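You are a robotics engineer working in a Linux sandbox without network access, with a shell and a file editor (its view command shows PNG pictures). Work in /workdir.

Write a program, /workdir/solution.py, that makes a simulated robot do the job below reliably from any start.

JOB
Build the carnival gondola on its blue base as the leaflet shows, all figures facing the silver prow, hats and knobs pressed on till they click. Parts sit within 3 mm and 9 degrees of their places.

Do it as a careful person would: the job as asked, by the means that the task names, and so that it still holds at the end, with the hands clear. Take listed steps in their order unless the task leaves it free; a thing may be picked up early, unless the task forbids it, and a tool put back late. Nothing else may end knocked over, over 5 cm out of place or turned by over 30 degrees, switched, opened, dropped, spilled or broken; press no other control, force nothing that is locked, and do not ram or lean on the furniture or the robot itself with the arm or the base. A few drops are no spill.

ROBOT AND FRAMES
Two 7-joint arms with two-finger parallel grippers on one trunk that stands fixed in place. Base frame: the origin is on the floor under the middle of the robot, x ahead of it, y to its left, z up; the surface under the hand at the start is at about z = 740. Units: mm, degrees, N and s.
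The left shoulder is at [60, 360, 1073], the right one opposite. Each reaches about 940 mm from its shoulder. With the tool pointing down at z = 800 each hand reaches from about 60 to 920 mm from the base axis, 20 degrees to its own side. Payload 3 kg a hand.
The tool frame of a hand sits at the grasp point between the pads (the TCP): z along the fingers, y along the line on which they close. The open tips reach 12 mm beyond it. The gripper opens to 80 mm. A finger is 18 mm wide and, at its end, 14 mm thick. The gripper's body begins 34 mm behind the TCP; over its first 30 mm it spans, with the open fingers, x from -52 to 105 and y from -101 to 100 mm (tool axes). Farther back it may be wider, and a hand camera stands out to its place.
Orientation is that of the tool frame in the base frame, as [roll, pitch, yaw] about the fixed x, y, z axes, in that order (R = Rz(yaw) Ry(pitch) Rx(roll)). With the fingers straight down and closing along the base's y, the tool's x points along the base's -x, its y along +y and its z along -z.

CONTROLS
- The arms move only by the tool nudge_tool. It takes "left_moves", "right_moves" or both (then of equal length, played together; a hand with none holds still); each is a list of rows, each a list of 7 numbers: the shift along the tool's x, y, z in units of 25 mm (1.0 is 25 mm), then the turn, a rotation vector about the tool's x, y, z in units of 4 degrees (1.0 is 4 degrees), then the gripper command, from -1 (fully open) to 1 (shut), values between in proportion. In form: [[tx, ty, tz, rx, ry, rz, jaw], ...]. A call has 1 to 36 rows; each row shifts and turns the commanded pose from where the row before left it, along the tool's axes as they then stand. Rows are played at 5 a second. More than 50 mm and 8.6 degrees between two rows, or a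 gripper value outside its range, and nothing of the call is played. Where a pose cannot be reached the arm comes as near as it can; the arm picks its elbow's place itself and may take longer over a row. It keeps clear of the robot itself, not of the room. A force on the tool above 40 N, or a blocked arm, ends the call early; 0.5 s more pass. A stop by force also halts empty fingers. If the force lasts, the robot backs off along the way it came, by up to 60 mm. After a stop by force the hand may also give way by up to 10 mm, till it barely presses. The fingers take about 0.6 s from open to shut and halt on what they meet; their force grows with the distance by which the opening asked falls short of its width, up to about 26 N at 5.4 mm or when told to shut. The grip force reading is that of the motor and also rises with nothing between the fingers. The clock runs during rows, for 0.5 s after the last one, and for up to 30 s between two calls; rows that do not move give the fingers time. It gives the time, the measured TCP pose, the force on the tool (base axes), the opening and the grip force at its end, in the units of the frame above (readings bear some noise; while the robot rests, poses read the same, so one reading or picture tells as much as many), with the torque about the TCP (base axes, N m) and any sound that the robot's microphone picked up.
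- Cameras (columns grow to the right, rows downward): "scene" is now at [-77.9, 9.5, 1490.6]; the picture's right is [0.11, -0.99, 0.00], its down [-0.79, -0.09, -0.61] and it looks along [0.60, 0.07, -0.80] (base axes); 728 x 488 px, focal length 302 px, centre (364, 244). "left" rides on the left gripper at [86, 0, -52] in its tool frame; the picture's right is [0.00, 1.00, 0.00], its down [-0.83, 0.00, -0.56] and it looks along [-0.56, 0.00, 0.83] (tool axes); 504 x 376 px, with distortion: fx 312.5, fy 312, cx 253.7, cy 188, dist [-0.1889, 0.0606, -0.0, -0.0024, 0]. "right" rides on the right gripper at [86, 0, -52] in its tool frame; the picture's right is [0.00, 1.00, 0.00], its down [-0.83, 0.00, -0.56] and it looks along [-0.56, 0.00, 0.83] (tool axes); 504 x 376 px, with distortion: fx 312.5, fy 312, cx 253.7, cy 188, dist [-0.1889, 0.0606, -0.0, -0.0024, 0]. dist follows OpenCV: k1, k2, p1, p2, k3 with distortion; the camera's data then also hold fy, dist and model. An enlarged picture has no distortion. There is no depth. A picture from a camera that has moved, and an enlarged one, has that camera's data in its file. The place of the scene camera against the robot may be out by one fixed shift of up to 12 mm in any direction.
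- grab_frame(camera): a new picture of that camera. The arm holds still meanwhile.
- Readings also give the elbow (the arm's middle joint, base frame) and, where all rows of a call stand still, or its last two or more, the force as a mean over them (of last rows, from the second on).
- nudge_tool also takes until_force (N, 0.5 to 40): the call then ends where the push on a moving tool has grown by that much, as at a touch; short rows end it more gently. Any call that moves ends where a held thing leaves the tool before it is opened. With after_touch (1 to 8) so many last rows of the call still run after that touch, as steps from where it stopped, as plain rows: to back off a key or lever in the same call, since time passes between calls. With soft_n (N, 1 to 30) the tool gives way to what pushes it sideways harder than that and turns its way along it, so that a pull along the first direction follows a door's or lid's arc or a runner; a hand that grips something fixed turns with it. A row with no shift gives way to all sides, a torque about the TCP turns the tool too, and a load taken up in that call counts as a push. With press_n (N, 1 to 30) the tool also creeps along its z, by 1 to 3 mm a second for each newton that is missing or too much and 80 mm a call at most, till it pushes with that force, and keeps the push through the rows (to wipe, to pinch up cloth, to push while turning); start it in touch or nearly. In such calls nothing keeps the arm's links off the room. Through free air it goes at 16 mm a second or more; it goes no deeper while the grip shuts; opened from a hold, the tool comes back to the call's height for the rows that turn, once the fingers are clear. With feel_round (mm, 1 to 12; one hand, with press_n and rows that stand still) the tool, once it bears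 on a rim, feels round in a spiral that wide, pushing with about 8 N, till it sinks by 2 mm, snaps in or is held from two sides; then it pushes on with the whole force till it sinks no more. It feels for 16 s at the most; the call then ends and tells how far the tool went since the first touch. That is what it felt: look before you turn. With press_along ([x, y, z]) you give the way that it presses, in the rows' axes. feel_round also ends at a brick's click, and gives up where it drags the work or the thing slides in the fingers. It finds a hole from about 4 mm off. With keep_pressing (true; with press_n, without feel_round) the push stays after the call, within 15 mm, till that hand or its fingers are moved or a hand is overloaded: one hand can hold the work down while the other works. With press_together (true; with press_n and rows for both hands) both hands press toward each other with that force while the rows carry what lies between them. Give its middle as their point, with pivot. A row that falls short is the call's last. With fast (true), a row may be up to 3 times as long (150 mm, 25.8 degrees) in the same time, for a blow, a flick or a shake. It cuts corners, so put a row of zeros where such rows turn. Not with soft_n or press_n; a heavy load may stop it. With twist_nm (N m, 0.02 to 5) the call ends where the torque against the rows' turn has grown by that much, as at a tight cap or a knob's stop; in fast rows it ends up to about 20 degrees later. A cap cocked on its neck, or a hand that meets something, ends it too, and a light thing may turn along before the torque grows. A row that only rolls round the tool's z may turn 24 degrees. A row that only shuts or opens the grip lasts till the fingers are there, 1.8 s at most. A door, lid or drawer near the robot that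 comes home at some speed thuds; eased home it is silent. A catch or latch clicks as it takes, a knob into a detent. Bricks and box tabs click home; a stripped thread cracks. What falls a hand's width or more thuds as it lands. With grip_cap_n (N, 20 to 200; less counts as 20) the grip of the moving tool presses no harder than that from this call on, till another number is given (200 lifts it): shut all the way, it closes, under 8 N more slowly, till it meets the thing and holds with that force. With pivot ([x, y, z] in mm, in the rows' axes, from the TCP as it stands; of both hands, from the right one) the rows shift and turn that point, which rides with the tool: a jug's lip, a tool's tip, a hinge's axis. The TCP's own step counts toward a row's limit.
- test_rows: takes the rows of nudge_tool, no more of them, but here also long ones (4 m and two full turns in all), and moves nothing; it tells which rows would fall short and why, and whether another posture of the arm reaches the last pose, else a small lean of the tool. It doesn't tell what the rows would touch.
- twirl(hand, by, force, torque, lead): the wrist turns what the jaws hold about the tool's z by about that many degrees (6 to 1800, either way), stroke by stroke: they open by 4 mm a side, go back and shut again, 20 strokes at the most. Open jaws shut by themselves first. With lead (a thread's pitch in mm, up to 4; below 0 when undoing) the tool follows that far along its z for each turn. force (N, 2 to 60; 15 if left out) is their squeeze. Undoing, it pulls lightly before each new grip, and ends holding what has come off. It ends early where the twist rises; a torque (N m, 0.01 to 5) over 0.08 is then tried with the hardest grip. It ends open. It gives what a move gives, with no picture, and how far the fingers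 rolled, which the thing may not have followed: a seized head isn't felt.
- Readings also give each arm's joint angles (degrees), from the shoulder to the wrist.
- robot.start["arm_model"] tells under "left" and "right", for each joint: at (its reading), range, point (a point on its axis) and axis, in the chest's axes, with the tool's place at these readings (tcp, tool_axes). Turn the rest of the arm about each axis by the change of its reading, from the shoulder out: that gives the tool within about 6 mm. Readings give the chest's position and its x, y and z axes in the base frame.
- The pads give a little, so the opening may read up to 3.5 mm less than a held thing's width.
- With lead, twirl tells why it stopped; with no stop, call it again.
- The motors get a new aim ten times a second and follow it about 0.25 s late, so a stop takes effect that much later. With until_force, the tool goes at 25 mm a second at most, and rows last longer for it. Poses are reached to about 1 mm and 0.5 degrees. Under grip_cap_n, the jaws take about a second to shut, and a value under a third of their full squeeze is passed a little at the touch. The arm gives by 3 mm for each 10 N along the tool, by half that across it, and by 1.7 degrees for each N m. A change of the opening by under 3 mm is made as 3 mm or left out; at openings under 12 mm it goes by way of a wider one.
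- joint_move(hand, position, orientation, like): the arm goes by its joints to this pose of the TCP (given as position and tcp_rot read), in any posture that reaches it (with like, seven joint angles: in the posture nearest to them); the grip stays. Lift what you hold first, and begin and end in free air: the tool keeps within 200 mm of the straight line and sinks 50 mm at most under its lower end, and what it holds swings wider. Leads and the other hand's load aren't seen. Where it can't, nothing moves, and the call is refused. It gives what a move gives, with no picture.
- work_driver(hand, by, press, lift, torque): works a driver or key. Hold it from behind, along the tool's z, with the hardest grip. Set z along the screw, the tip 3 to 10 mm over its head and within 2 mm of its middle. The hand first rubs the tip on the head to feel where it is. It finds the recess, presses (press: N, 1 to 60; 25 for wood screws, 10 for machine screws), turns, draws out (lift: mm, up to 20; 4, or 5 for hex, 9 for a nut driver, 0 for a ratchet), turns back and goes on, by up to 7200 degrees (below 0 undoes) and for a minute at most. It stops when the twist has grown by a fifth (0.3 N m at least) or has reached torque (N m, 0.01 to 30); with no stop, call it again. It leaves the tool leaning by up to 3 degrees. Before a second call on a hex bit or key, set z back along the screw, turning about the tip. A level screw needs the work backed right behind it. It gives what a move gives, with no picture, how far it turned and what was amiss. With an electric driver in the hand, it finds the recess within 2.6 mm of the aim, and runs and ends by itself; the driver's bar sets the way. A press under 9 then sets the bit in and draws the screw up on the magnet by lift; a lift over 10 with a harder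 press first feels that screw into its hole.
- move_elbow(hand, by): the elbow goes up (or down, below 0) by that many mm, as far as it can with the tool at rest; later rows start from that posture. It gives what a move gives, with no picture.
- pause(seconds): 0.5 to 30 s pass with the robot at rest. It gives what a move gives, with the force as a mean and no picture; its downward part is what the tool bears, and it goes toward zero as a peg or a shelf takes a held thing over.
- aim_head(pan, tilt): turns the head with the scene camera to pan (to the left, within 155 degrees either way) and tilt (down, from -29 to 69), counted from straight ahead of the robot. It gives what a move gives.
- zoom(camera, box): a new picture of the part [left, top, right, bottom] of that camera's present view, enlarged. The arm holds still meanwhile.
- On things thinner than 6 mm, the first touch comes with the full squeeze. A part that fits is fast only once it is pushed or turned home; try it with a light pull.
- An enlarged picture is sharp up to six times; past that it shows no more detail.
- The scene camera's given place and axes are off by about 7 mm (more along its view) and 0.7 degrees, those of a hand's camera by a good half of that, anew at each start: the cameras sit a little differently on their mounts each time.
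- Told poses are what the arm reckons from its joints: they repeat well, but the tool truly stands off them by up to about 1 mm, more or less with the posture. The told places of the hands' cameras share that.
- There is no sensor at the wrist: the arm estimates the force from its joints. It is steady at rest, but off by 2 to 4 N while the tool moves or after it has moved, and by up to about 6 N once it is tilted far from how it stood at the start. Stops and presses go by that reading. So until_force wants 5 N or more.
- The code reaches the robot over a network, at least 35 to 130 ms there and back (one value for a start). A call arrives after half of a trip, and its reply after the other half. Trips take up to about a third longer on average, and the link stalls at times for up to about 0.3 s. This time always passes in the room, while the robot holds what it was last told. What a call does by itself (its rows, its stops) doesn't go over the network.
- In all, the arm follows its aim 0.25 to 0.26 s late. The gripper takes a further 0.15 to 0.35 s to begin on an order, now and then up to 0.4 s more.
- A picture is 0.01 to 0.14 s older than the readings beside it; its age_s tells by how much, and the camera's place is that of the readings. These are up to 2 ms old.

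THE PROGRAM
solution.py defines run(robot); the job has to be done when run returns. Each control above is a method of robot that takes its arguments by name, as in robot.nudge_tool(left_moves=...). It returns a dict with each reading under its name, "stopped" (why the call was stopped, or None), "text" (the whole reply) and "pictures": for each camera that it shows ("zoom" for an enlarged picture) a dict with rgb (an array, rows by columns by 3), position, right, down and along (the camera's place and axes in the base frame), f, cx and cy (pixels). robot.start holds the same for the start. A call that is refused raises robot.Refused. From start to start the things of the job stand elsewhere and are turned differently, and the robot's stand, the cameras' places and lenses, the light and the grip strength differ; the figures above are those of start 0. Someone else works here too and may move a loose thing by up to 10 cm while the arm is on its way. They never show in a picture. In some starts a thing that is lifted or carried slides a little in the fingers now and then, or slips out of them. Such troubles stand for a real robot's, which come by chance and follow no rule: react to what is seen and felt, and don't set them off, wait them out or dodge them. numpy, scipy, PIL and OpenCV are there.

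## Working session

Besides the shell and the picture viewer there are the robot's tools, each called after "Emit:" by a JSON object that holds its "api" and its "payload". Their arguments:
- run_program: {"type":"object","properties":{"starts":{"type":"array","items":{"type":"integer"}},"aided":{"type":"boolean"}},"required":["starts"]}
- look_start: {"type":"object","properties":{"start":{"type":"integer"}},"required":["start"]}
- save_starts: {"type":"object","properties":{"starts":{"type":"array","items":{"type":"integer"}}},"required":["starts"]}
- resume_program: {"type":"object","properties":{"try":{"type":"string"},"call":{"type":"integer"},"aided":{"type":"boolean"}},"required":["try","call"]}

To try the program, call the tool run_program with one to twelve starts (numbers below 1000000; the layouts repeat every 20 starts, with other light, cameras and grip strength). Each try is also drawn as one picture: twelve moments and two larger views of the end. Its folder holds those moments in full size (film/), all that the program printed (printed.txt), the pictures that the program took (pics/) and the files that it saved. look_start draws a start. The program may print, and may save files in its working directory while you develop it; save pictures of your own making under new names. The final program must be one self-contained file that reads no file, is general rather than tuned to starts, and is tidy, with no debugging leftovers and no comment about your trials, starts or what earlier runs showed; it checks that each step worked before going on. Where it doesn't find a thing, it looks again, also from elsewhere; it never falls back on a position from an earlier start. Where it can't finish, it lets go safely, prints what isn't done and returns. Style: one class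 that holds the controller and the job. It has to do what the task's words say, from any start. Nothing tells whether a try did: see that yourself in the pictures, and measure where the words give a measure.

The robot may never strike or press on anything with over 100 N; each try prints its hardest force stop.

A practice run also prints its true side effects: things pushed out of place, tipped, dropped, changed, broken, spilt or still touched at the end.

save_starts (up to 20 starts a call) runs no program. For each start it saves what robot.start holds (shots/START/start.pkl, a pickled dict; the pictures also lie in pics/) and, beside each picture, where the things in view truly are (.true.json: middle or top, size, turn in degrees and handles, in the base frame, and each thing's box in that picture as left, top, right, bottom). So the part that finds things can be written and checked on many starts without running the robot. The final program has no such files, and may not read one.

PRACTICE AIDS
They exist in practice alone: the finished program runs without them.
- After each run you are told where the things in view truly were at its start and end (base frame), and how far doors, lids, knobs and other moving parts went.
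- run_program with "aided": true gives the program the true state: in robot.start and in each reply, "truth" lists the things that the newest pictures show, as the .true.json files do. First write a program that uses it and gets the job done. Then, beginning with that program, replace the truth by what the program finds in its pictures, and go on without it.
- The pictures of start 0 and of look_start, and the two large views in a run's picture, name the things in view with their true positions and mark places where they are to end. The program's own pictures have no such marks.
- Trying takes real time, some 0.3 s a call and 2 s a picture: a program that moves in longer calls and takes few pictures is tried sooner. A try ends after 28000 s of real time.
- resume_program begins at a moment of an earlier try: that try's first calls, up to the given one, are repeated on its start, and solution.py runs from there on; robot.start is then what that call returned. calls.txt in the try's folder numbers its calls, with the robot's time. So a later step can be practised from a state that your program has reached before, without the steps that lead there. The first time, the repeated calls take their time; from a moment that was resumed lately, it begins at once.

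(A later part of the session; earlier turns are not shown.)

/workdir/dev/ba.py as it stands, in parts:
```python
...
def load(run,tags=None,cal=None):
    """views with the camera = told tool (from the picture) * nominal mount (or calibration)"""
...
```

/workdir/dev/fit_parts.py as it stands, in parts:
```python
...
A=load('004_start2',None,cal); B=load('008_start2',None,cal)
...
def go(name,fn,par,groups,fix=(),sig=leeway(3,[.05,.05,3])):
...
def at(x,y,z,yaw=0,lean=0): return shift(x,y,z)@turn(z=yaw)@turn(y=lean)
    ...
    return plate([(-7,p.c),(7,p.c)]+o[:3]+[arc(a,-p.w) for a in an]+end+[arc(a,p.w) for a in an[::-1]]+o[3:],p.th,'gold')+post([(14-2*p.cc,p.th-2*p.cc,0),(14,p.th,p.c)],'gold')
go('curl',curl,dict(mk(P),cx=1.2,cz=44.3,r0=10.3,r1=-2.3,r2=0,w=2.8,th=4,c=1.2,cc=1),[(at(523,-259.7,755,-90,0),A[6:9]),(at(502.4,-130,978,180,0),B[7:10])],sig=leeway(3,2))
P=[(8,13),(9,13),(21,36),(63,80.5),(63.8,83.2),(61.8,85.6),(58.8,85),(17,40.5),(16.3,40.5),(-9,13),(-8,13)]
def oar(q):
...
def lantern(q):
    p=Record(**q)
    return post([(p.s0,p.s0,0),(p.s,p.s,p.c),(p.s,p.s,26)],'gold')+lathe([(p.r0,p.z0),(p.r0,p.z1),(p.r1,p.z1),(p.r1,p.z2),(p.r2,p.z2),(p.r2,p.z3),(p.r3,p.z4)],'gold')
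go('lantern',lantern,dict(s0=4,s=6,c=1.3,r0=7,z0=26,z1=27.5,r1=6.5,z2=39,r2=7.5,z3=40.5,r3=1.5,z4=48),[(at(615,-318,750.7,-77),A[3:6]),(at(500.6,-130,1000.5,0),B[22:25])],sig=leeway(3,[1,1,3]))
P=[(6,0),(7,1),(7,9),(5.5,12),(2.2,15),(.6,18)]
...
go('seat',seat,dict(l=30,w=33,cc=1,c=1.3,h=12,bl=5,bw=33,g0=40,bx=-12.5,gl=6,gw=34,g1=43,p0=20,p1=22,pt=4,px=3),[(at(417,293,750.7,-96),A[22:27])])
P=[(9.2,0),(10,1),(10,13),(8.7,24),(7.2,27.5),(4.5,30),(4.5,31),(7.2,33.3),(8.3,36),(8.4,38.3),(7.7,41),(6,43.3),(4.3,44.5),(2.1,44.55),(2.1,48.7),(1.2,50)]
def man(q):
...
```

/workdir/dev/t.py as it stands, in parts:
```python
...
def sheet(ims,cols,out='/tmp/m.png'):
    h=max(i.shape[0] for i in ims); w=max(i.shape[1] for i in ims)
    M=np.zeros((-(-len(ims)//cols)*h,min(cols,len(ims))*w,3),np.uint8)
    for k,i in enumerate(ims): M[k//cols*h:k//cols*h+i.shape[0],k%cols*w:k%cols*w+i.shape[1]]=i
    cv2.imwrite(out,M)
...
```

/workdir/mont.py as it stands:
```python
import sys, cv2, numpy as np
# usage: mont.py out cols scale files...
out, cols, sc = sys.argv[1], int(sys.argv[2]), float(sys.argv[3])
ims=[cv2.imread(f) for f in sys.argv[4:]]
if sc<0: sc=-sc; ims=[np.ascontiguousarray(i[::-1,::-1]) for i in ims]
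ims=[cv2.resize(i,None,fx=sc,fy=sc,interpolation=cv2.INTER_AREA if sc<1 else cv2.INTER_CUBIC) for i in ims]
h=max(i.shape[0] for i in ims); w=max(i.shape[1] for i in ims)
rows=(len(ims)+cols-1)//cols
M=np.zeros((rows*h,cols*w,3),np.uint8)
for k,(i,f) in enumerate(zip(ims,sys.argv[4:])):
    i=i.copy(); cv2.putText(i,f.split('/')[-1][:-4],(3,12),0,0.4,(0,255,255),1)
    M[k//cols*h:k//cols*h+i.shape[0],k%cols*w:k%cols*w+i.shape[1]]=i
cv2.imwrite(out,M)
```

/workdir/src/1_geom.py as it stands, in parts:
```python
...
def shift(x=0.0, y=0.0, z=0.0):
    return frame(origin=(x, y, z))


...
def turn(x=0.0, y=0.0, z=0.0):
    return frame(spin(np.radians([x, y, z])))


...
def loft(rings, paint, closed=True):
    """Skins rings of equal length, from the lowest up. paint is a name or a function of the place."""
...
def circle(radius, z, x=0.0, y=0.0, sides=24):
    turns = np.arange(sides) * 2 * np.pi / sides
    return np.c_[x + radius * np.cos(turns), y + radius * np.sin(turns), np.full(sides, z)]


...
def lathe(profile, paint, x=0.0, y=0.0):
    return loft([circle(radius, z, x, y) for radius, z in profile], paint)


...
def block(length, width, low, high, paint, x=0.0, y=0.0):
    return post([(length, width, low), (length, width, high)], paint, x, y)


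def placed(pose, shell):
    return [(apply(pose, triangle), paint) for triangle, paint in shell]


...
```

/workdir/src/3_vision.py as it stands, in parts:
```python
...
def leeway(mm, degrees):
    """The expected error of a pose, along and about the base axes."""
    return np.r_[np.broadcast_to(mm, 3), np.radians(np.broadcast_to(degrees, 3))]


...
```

View /tmp/m.png

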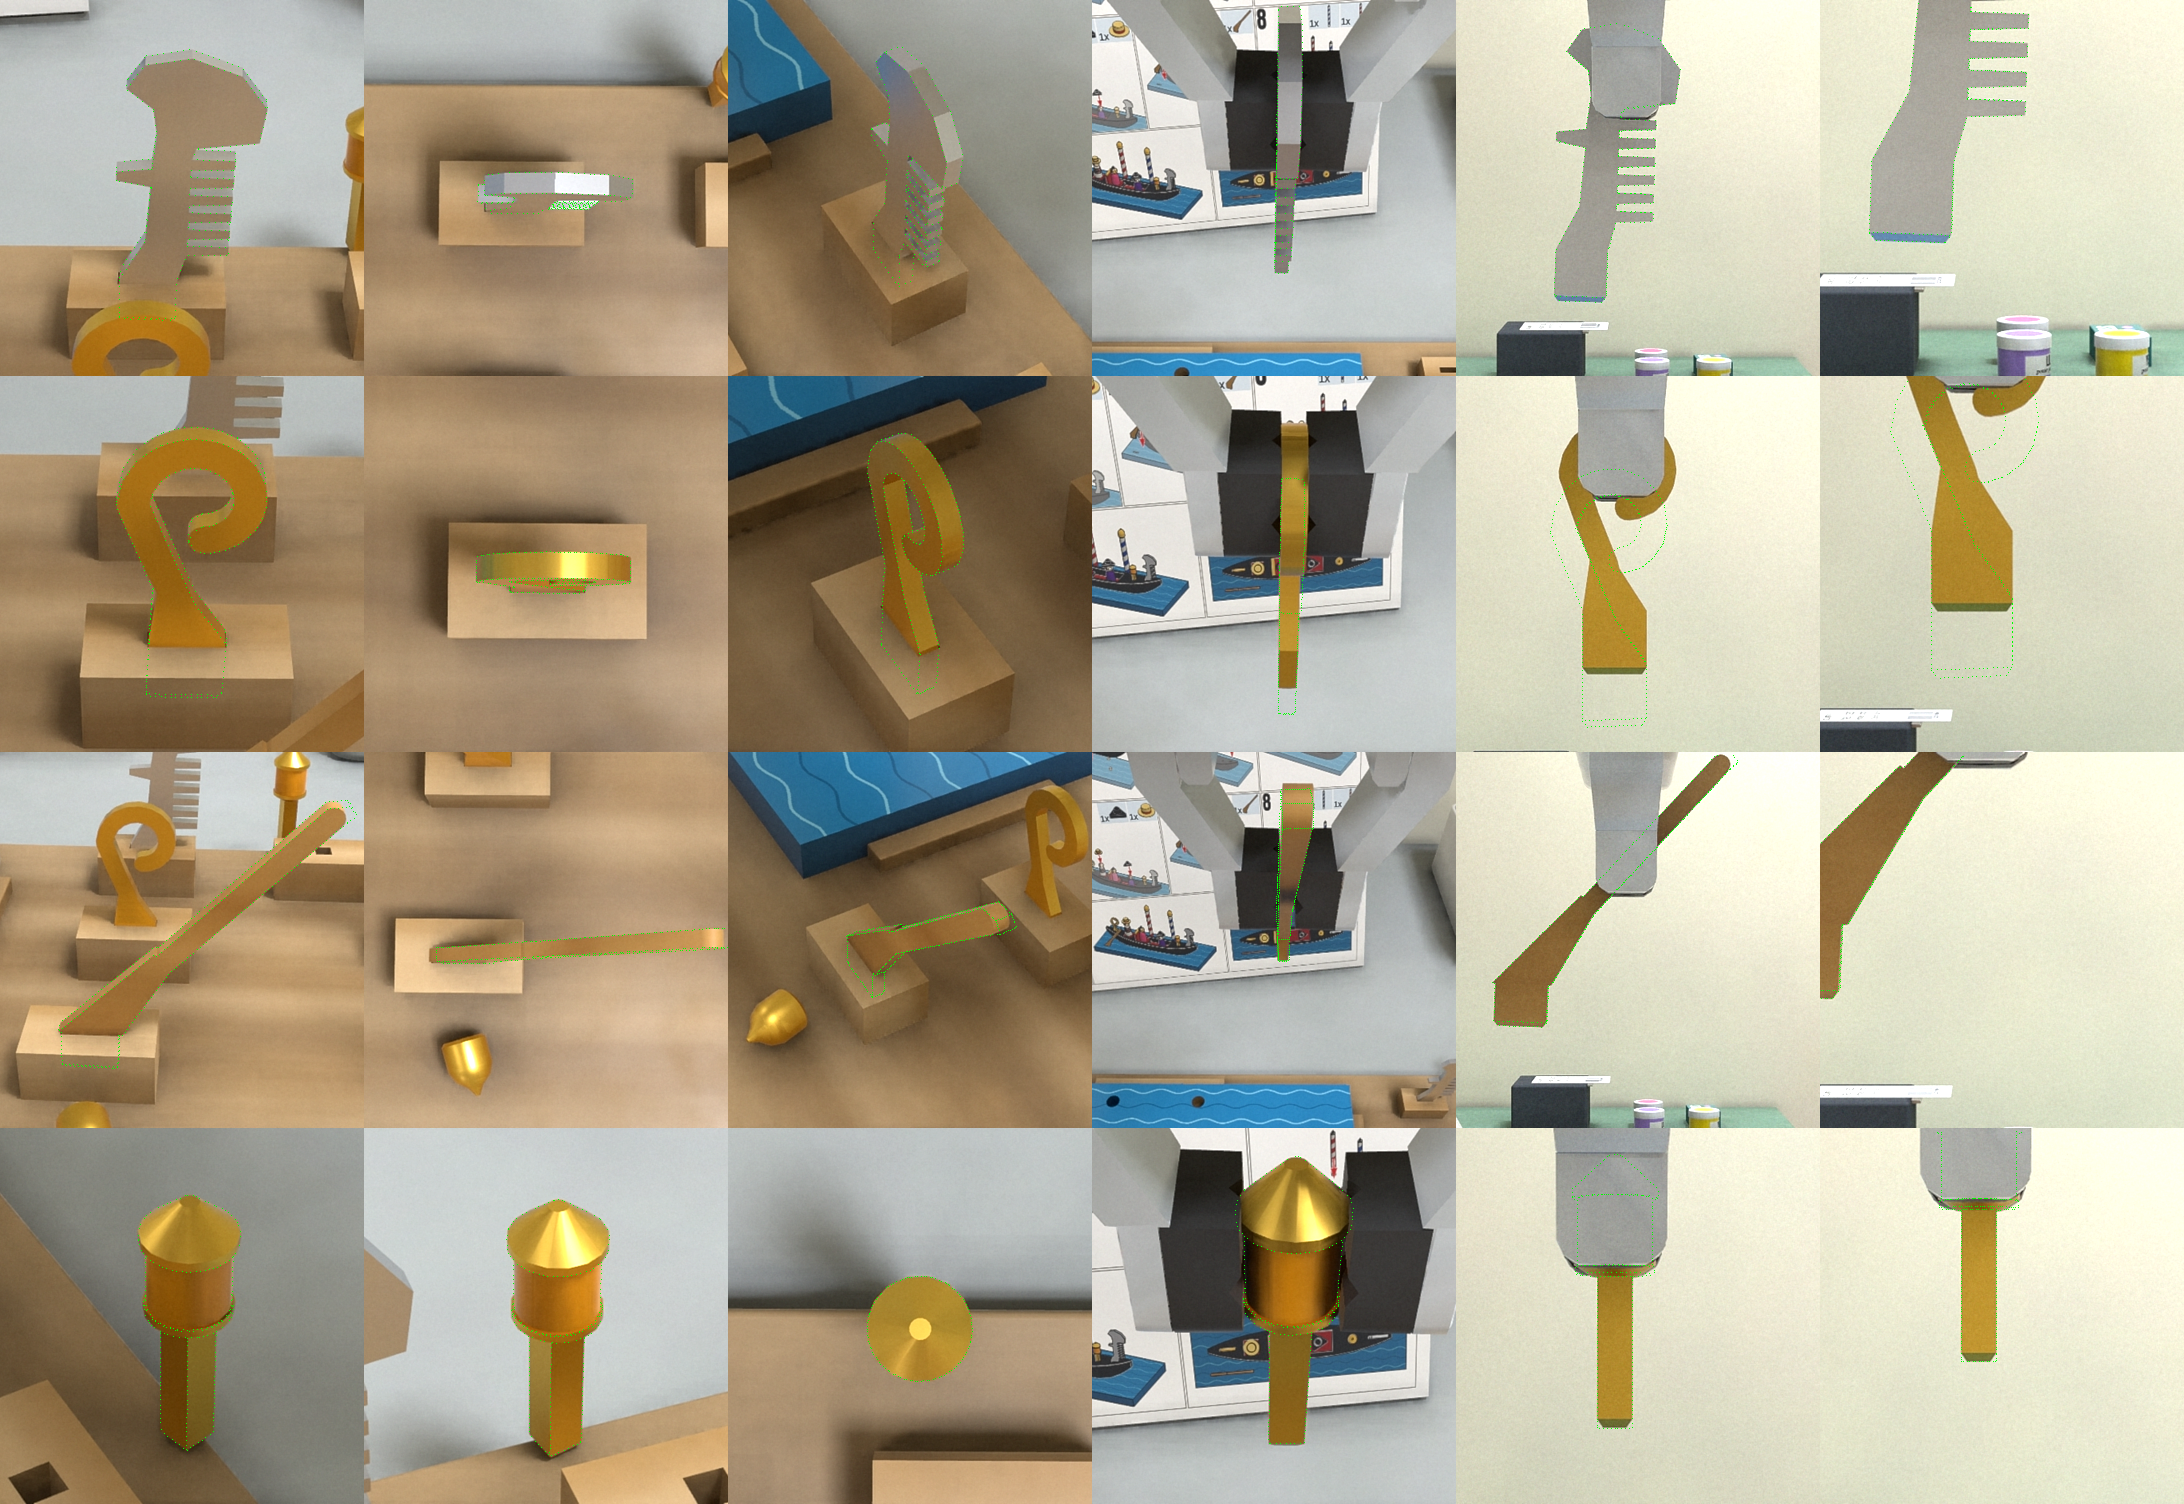

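```bash
cd /workdir && sed -i 's/at(502.4,-130,978,180,0)/at(502.4,-130,989,180,0)/; s/(63,80.5),(63.8,83.2),(61.8,85.6),(58.8,85),(17,40.5),(16.3,40.5)/(60.3,81),(60.9,84),(58.6,86),(55.7,85),(18,40.3),(17,40.3)/; s/(21,36),/(21.5,35),/; s/dict(s0=4,s=6,c=1.3,r0=7,z0=26,z1=27.5,r1=6.5,z2=39,r2=7.5,z3=40.5,r3=1.5,z4=48)/dict(s0=4,s=6,c=1.5,r0=6.9,z0=27,z1=28.5,r1=6.5,z2=40.3,r2=7.5,z3=42,r3=1.5,z4=48)/; s/(p.s,p.s,26)/(p.s,p.s,p.z0)/' dev/fit_parts.py && python3 dev/fit_parts.py curl oar lantern knob straw black pole seat man | grep -v 'it 3' | grep . ; python3 - <<'E'
import cv2
m=cv2.imread('/tmp/m.png'); print(m.shape); cv2.imwrite('/tmp/m.png',m[:376*4]); cv2.imwrite('/tmp/m2.png',m[376*4:])
E
```

```text
== curl
it 7 median |res| px 0.18
x0=6.99(+-0.10), z0=13.90(+-0.15), x1=1.25(+-0.17), z1=22.78(+-0.28), x2=-6.92(+-0.24), z2=43.84(+-0.36), x3=-12.51(+-0.21), z3=43.04(+-0.24), x4=-5.57(+-0.13), z4=24.80(+-0.19), x5=-7.07(+-0.09), z5=13.61(+-0.50), cx=1.50(+-0.19), cz=43.86(+-0.12), r0=11.04(+-0.11), r1=-2.55(+-0.43), r2=-1.25(+-0.42), w=2.87, th=4.05, c=1.50, cc=1.04(+-0.14)
[ 521.6  -259.67  756.01    0.41    0.39  -89.96]
[ 501.96 -129.93  988.89   -0.37   -0.29  179.31]
== oar
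it 7 median |res| px 0.12
x0=8.15(+-0.12), z0=12.82(+-0.29), x1=9.15(+-0.18), z1=13.12(+-0.30), x2=21.12(+-0.18), z2=35.18(+-0.22), x3=60.46(+-0.38), z3=81.14(+-0.37), x4=60.70(+-0.33), z4=83.81(+-0.39), x5=58.72(+-0.34), z5=85.98(+-0.28), x6=55.86(+-0.33), z6=84.99(+-0.29), x7=17.82(+-0.29), z7=40.64(+-0.32), x8=16.67(+-0.27), z8=40.55(+-0.27), x9=-8.86(+-0.29), z9=13.10(+-0.32), x10=-7.96(+-0.21), z10=13.00(+-0.70), th=4.11, c=1.49(+-0.12), cc=1.05(+-0.21)
[ 462.23 -252.15  755.88    2.51    1.8   -89.4 ]
[ 533.44 -129.57  986.94    3.89   -1.87 -178.05]
== lantern
it 7 median |res| px 0.162
s0=5.85(+-0.14), s=6.04, c=1.46(+-0.66), r0=6.79, z0=26.45(+-0.09), z1=27.72, r1=6.49, z2=39.67(+-0.10), r2=7.46, z3=41.28(+-0.11), r3=1.25(+-0.20), z4=47.00(+-0.17)
[ 614.76 -317.06  751.25    0.      0.19  -76.7 ]
[ 500.51 -130.24 1001.25    0.05   -0.02   -1.99]
== knob
it 7 median |res| px 0.099
x0=5.94, x1=6.93, z1=0.99, x2=6.93, z2=8.94, x3=5.46, z3=12.38, x4=2.46(+-0.09), z4=14.92(+-0.10), x5=0.57, z5=17.88, h=3.29
[ 390.92 -368.56  758.95  -30.67   86.26   32.99]
[ 436.67 -252.5   758.98  118.24   16.95 -118.87]
== straw
it 7 median |res| px 0.2
r0=12.99, z0=1.51, r1=7.53, z1=4.85, z2=9.27, r2=6.86(+-0.12), z3=9.91
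[599.92 244.39 751.14   0.15   0.    -0.  ]
[ 499.07  129.51 1025.41   -0.04    0.07   -0.  ]
== black
it 7 median |res| px 0.171
d=13.40, r=2.40, z0=4.95, r1=6.42, z1=8.83, r2=4.93, z2=10.84
[532.64 332.4  752.49   0.02   0.05 -90.01]
[ 499.11  130.13 1021.52    0.5     0.64  -89.55]
== pole
it 7 median |res| px 0.19
r0=4.39(+-0.24), c=1.53(+-0.25), r=5.52, z0=104.57(+-0.39), r1=2.21, z1=108.54(+-0.39), r2=1.21, z2=109.96(+-0.39)
[ 466.34 -364.95  755.52    0.11    0.2    -0.  ]
[ 500.56 -124.93  950.49   -1.06    0.02    0.  ]
== seat
it 7 median |res| px 0.227
l=30.05, w=33.28, cc=1.19(+-0.28), c=1.16(+-0.27), h=11.86(+-0.26), bl=5.68, bw=32.84, g0=40.13(+-0.26), bx=-12.21, gl=5.76, gw=33.33(+-0.10), g1=42.62(+-0.26), p0=20.39(+-0.30), p1=21.91(+-0.27), pt=4.07(+-0.10), px=2.95
[416.93 293.22 750.32   0.2    0.2  -95.46]
== man
it 7 median |res| px 0.226
x0=9.37(+-0.08), x1=10.00, z1=1.06(+-0.13), x2=9.95, z2=12.26(+-0.37), x3=8.78, z3=23.96(+-0.19), x4=7.30(+-0.16), z4=27.83(+-0.35), x5=5.37(+-0.23), z5=30.49(+-0.19), x6=5.49(+-0.21), z6=30.57(+-0.20), x7=8.12(+-0.09), z7=33.41(+-0.17), x8=8.94, z8=36.05(+-0.18), x9=8.78, z9=38.94(+-0.18), x10=7.85(+-0.10), z10=41.31(+-0.18), x11=5.45, z11=43.75(+-0.10), x12=3.65, z12=44.98(+-0.10), x13=2.16, z13=44.11(+-0.11), x14=2.21, z14=48.22(+-0.14), x15=1.19, z15=49.63(+-0.11), ea=3.06(+-0.10), er=8.93(+-0.12), ez=38.06(+-0.23), e=0.57(+-0.11)
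[327.96 161.23 750.37   0.03  -0.09  94.24]
[ 339.06   77.17  750.72   -0.01    0.25 -138.89]
[ 499.68  130.95 1001.91    0.24   -0.15   96.14]
(3384, 2184, 3)
```

View /tmp/m2.png

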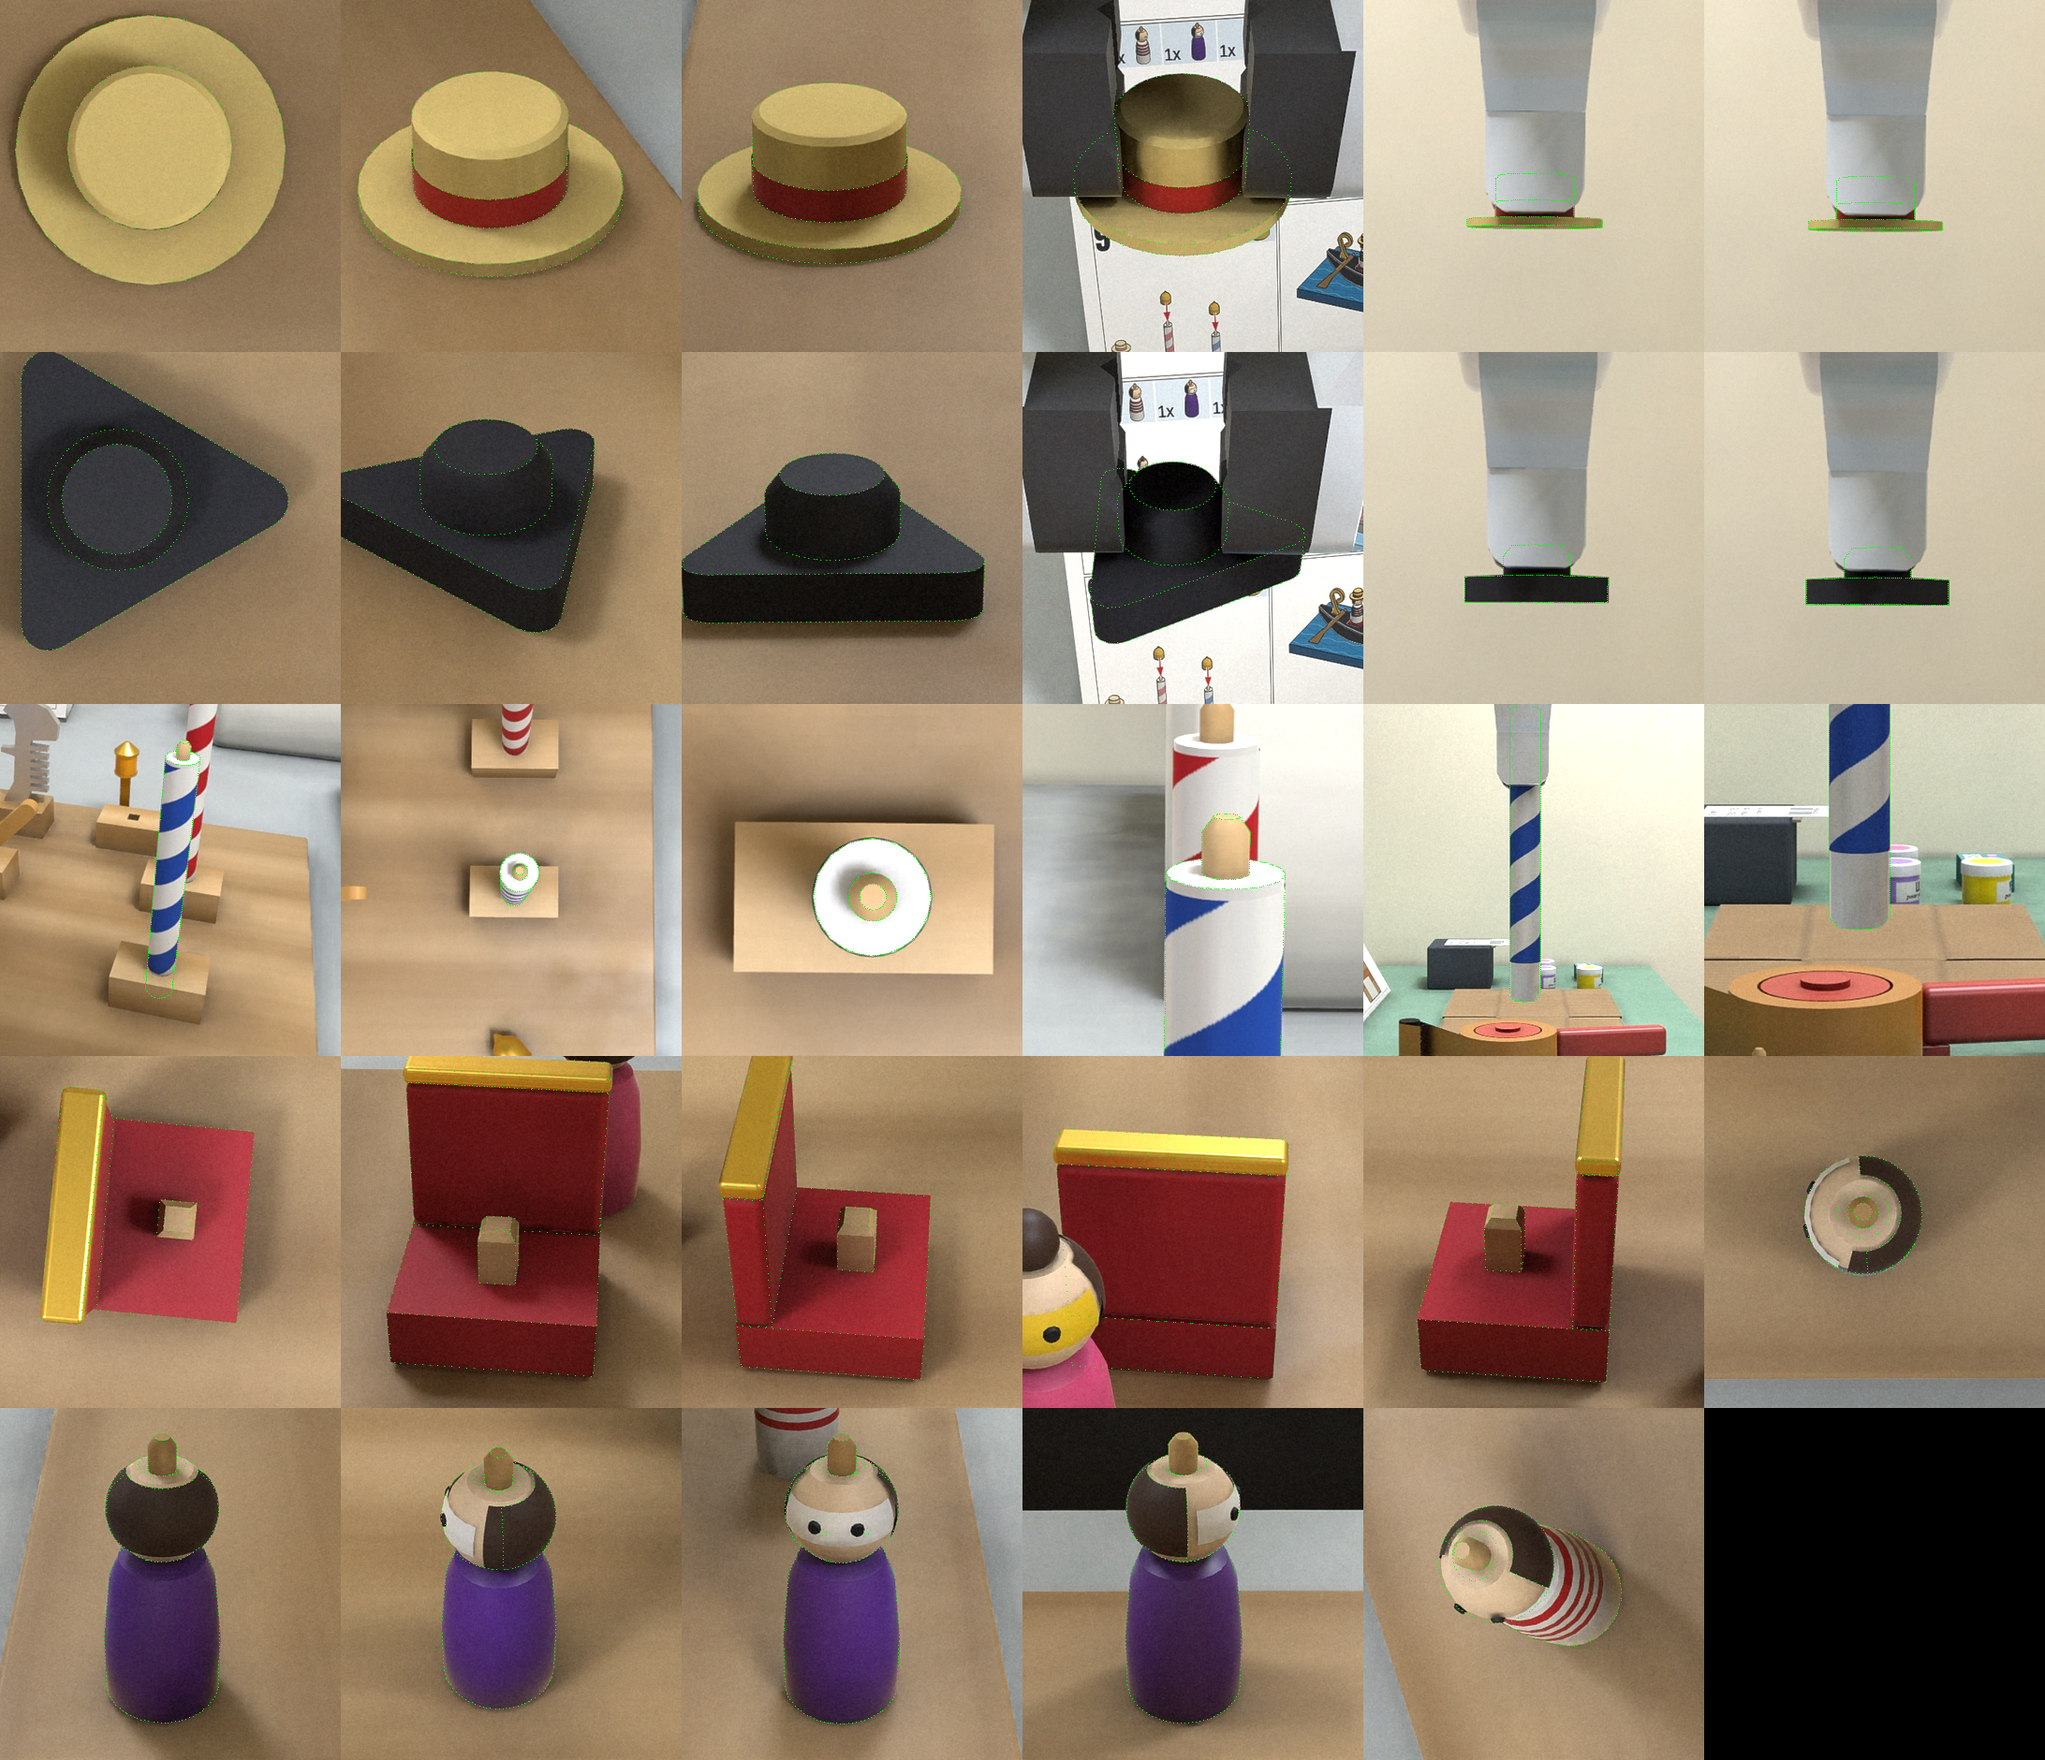

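```bash
cd /workdir && python3 - <<'E'
s=open('dev/fit_parts.py').read()
i=s.index("P=[(9.2,0),(10,1)")
s=s[:i]+'''
def patch(zc,ri,ro,lats,a0,a1,paint):
    t=np.radians(np.linspace(a0,a1,13))
    arc=lambda r,l: np.c_[r*np.cos(l)*np.cos(t),r*np.cos(l)*np.sin(t),np.full(13,zc+r*np.sin(l))]
    return loft([np.r_[arc(ro,l),arc(ri,l)[::-1]] for l in lats],paint)
def fig(kind):
  def f(q):
    p=Record(**q)
    prof=[(9.3,0),(10,1),(10,p.z2),(p.r3,24),(p.r4,p.z4),(p.r5,p.z5)]
    zs=[]
    if kind=='g':
        zs=[p.s0+p.sp*k+d for k in range(4) for d in (0,p.sw)]
        prof=sorted(prof+[(np.interp(z,[a[1] for a in prof],[a[0] for a in prof]),z) for z in zs],key=lambda a:a[1])
    sh=lathe(prof,lambda a:'red' if np.searchsorted(zs,a[2])%2 else 'purple')
    sh+=lathe([(p.R*np.cos(l),p.zc+p.R*np.sin(l)) for l in np.linspace(-1.05,p.top/8,9)],'skin')
    sh+=patch(p.zc,p.R-.1,p.Rh,np.linspace(p.h0/8,p.h1/8,8),p.ha*7,360-p.ha*7,'hair')
    if kind!='g': sh+=patch(p.zc,p.R-.1,p.Rm,np.linspace(p.m0/8,p.m1/8,3),-p.ma*7,p.ma*7,'white')
    for s in (-1,1): sh+=placed(shift(0,s*p.ey,p.ez)@turn(y=90),loft([circle(p.e,z,sides=10) for z in (7.6,p.er)],'hair'))
    if kind=='l': sh+=lathe([(p.br*np.cos(l),p.bz+p.br*np.sin(l)) for l in np.linspace(-.5,1.5,7)],'hair',p.bx)
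    else: sh+=lathe([(2.2,44.5),(2.2,p.p0),(1.2,p.p1)],'wood')
    return sh
  return f
par=dict(z2=12,r3=8.8,r4=7.3,z4=27.8,r5=4.5,z5=30,R=8.5,zc=37,top=8.6,Rh=8.95,h0=-6,h1=7,ha=80/7,Rm=8.85,m0=-1.5,m1=3.6,ma=10,ey=3.2,ez=38,e=1.1,er=8.7,br=3.6,bz=46.5,bx=0,p0=48.4,p1=49.9,s0=14,sp=3.2,sw=1.7)
go('man',fig('m'),par,[(at(328,161,750.7,84),A[32:37]),(at(499.6,130.9,1001.9,90),B[28:30])],sig=leeway(3,[.3,.3,3]))
go('gond',fig('g'),par,[(at(339,77,750.7,-129),A[37:42]+A[41:42])],sig=leeway([3,3,.05],[.3,.3,3]))
go('lady',fig('l'),par,[(at(435,333,750.7,91),A[27:32])],sig=leeway([3,3,.05],[.3,.3,3]))
def holder(q): return block(q['l'],q['w'],-q['h'],0,'wood')
go('hold',holder,dict(l=34,w=20,h=17),[(at(468,-365,768,-90),A[12:15]),(at(523,-260,768,-90),A[6:9]),(at(583,-260,768,-90),A[0:3]),(at(463,-253,768,-90),A[9:12]),(at(533,-365,768,-90),A[12:14]),(at(583,-320,768,-90),[A[12],A[9],A[3],A[4],A[5]])])
sheet(ims,6)
'''
open('dev/fit_parts.py','w').write(s)
E
python3 dev/fit_parts.py man gond lady hold | grep -v 'it 3' | grep .
```

```text
== man
it 7 median |res| px 0.243
z2=11.97(+-0.37), r3=8.82, r4=7.32(+-0.16), z4=27.88(+-0.33), r5=4.49(+-0.67), z5=29.99(+-0.65), R=8.57, zc=37.26, top=8.47(+-0.44), Rh=8.93, h0=-5.31(+-0.20), h1=7.03, ha=11.45, Rm=8.91, m0=-1.30(+-0.08), m1=3.75, ma=9.95, ey=3.26, ez=38.60(+-0.11), e=0.92, er=8.60(+-0.10), br=3.60(+-0.70), bz=46.50(+-0.70), bx=0.00(+-0.70), p0=48.23(+-0.18), p1=49.79(+-0.10), s0=14.00(+-0.70), sp=3.20(+-0.70), sw=1.70(+-0.70)
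[327.96 161.25 750.1    0.01  -0.03  84.37]
[ 499.68  132.89 1001.84    0.17   -0.     91.17]
== gond
it 7 median |res| px 0.245
z2=12.70(+-0.37), r3=8.99, r4=7.27(+-0.30), z4=27.84(+-0.63), r5=4.50(+-0.70), z5=30.00(+-0.70), R=8.54, zc=37.13, top=8.18(+-0.38), Rh=8.92, h0=-5.53(+-0.26), h1=7.01, ha=11.43, Rm=8.85(+-0.70), m0=-1.50(+-0.70), m1=3.60(+-0.70), ma=10.00(+-0.70), ey=3.23, ez=38.35(+-0.10), e=1.00, er=8.18(+-0.11), br=3.60(+-0.70), bz=46.50(+-0.70), bx=0.00(+-0.70), p0=48.33(+-0.14), p1=49.65(+-0.09), s0=13.07, sp=3.35, sw=1.98
[ 338.91   77.06  750.68    0.08    0.11 -129.04]
== lady
it 7 median |res| px 0.236
z2=11.82(+-0.44), r3=8.79, r4=7.23(+-0.23), z4=27.94(+-0.44), r5=4.50(+-0.70), z5=30.00(+-0.70), R=8.54, zc=37.07, top=8.53(+-0.62), Rh=8.92, h0=-5.21(+-0.20), h1=7.03, ha=11.47, Rm=8.84, m0=-1.34(+-0.08), m1=3.70, ma=9.93, ey=3.23, ez=38.42(+-0.11), e=0.94, er=8.52(+-0.11), br=3.96, bz=46.07, bx=-0.02, p0=48.40(+-0.70), p1=49.90(+-0.70), s0=14.00(+-0.70), sp=3.20(+-0.70), sw=1.70(+-0.70)
[434.83 333.28 750.68   0.07   0.04  90.56]
== hold
it 7 median |res| px 0.108
l=34.46, w=19.94, h=16.91
[ 466.95 -364.72  791.69    0.01   -0.01  -90.04]
[ 521.18 -261.11  767.52    0.03   -0.03  -90.01]
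[ 581.26 -260.13  769.02    0.07   -0.04  -90.02]
[ 461.16 -253.95  769.06    0.04   -0.02  -90.12]
[ 531.91 -366.68  768.47    0.     -0.    -90.06]
[ 583.06 -318.3   767.89   -0.02    0.    -90.02]
```

View /tmp/m.png

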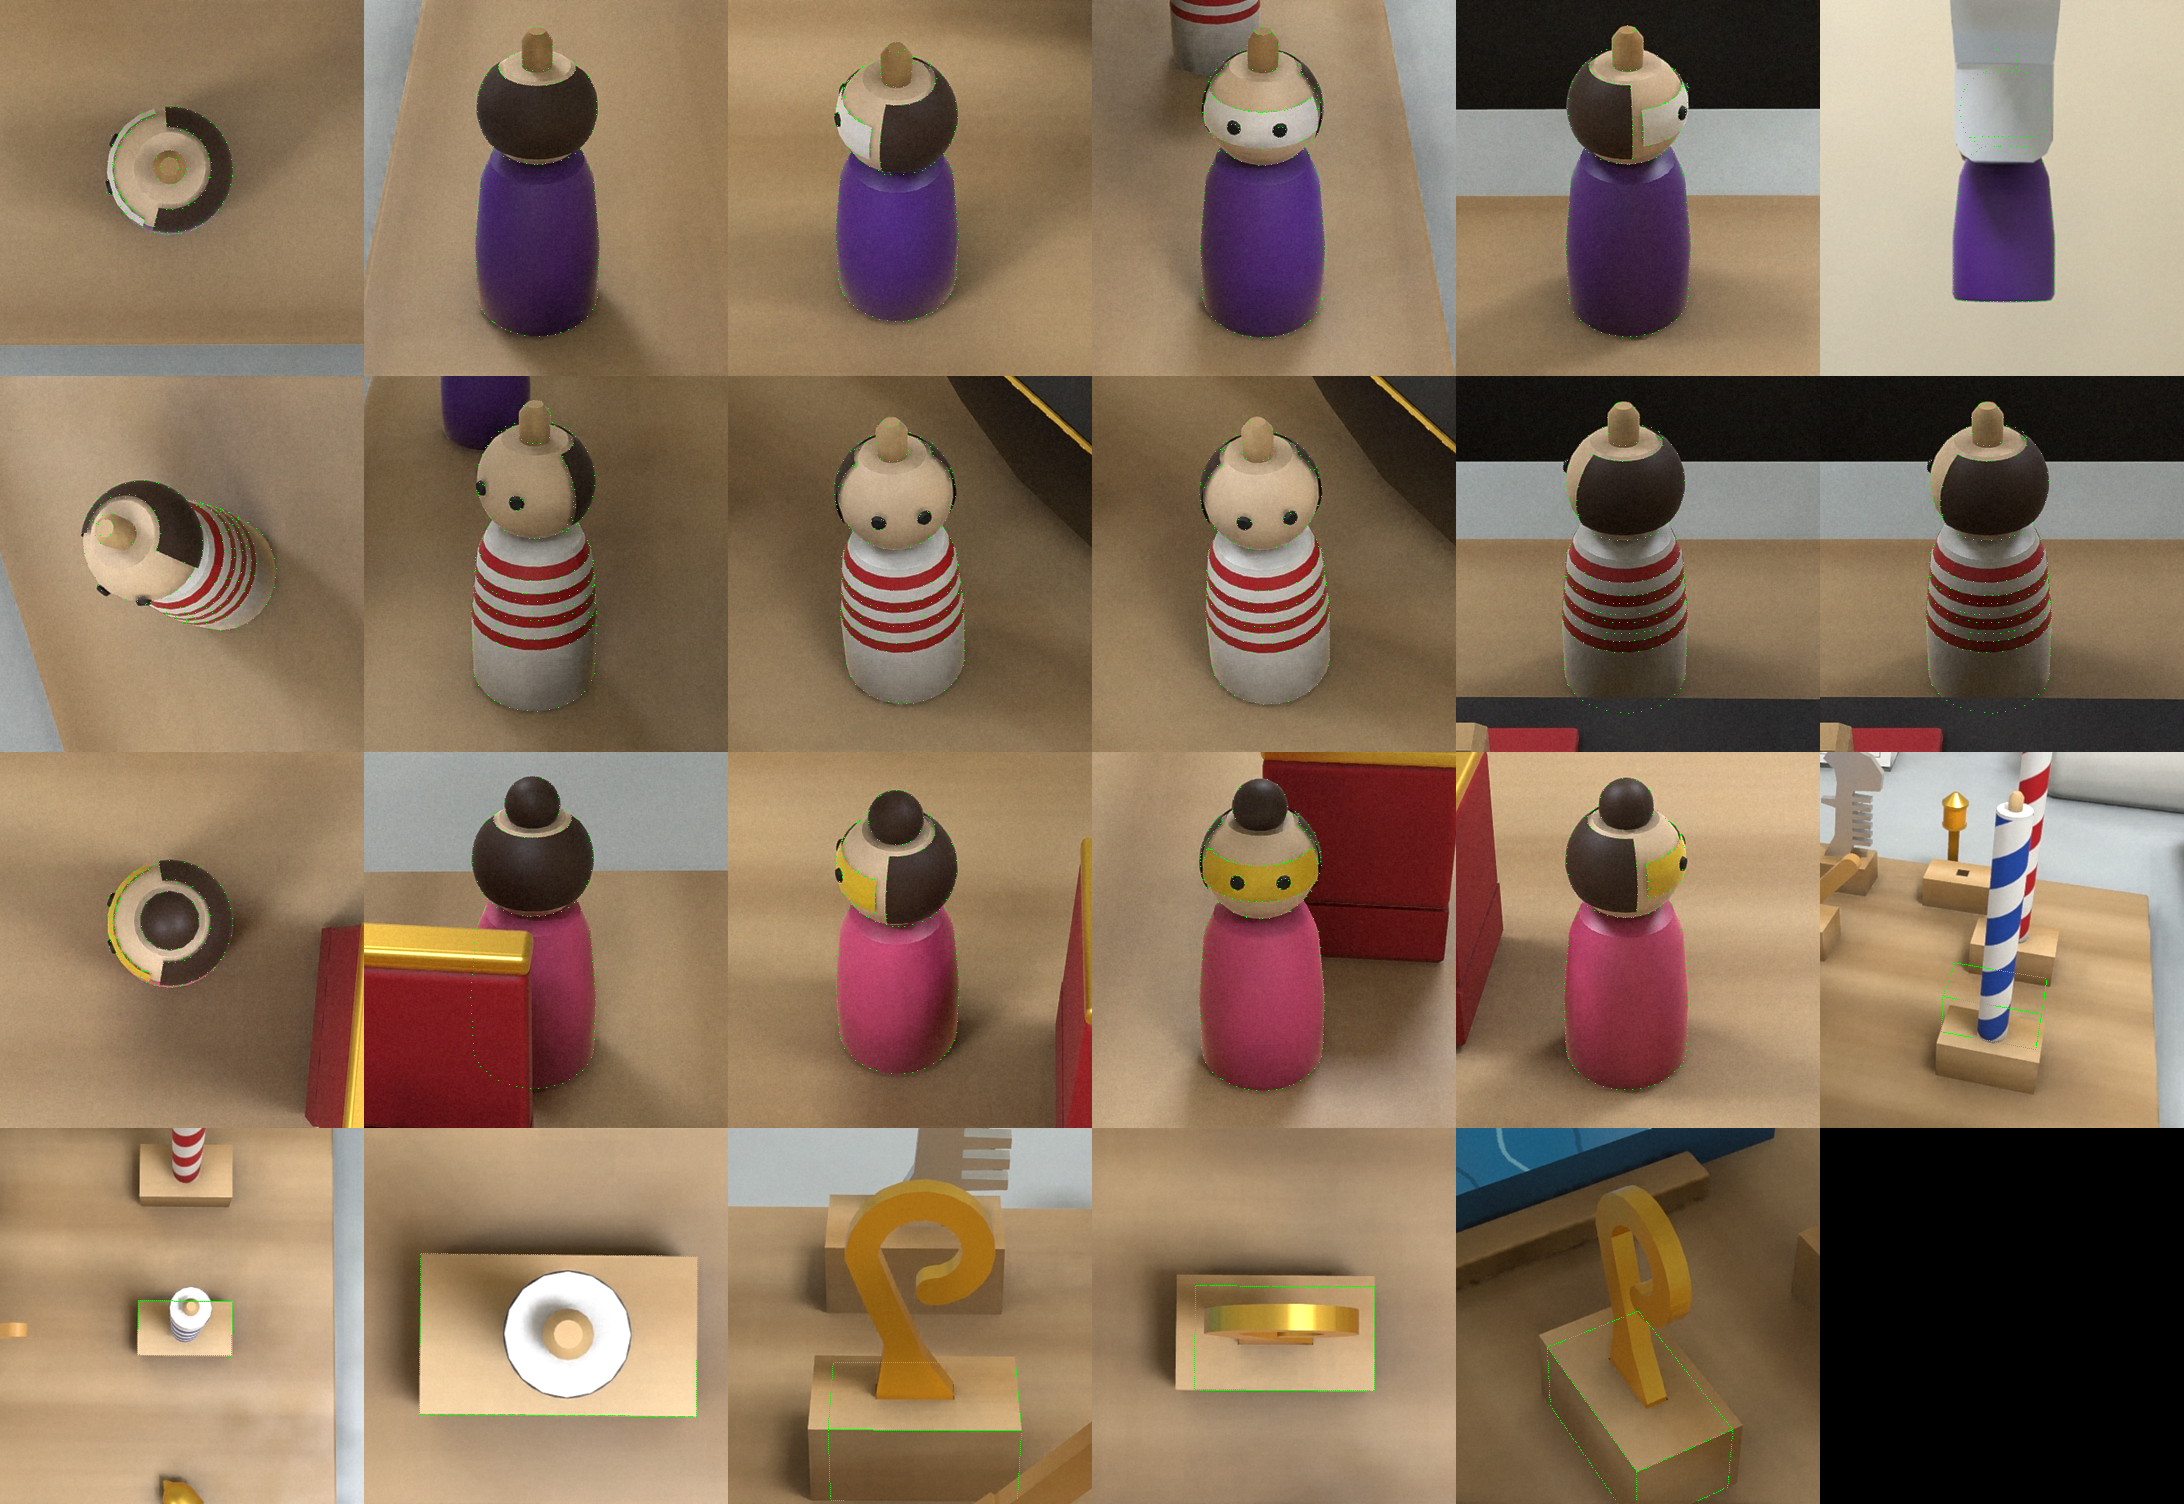

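```bash
cd /workdir && python3 mont.py /tmp/m.png 3 1 shots/{0,1,3,5,8,12,13,17,19}/pics/000_scene.png; ls runs/002_start0/pics runs/003_start2/pics | head -70 | tr '\n' ' '; python3 - <<'E'
import json,glob,pickle
for k in range(20):
    d=json.load(open(f'/workdir/shots/{k}/pics/000_scene.true.json'))
    d=d if isinstance(d,list) else d['things']
    b=[t for t in d if t['name']=='canal base'][0]['centre']
    print(k,b[:2],[(t['name'].split()[-2 if 'figure' in t['name'] or 'hat' in t['name'] else -1][:4],int(t['centre'][0]-b[0]),int(t['centre'][1]-b[1]),t.get('tilt')) for t in d if not any(w in t['name'] for w in ('base','pole','comb','curl','oar','black'))])
s=pickle.load(open('/workdir/shots/0/start.pkl','rb')); print(s['arm_model']['left']); print(s['text'][-600:])
E
```

```text
runs/002_start0/pics: 000_left.json 000_left.png 000_right.json 000_right.png 000_scene.json 000_scene.png 001_zoom.json 001_zoom.png 002_zoom.json 002_zoom.png 003_zoom.json 003_zoom.png 004_zoom.json 004_zoom.png 005_zoom.json 005_zoom.png 006_zoom.json 006_zoom.png 007_zoom.json 007_zoom.png 008_zoom.json 008_zoom.png 009_zoom.json 009_zoom.png 010_zoom.json 010_zoom.png  runs/003_start2/pics: 000_left.json 000_left.png 000_right.json 000_right.png 000_scene.json 000_scene.png 005_left.json 005_left.png 007_left.json 007_left.png 008_zoom.json 008_zoom.png 011_zoom.json 011_zoom.png 014_zoom.json 014_zoom.png 015_right.json 015_right.png 018_zoom.json 018_zoom.png 0 [533.0, 30.0] [('hull', -144, 43, 0), ('seat', 20, 433, 22), ('lady', -156, 243, 0), ('gent', 101, 354, 0), ('gond', -43, 302, 0), ('lant', 131, -303, 0), ('stra', 93, 274, 35), ('knob', 125, -338, 90), ('leaf', 298, -37, 0)]Traceback (most recent call last):
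  File "<stdin>", line 5, in <module>
IndexError: list index out of range
```

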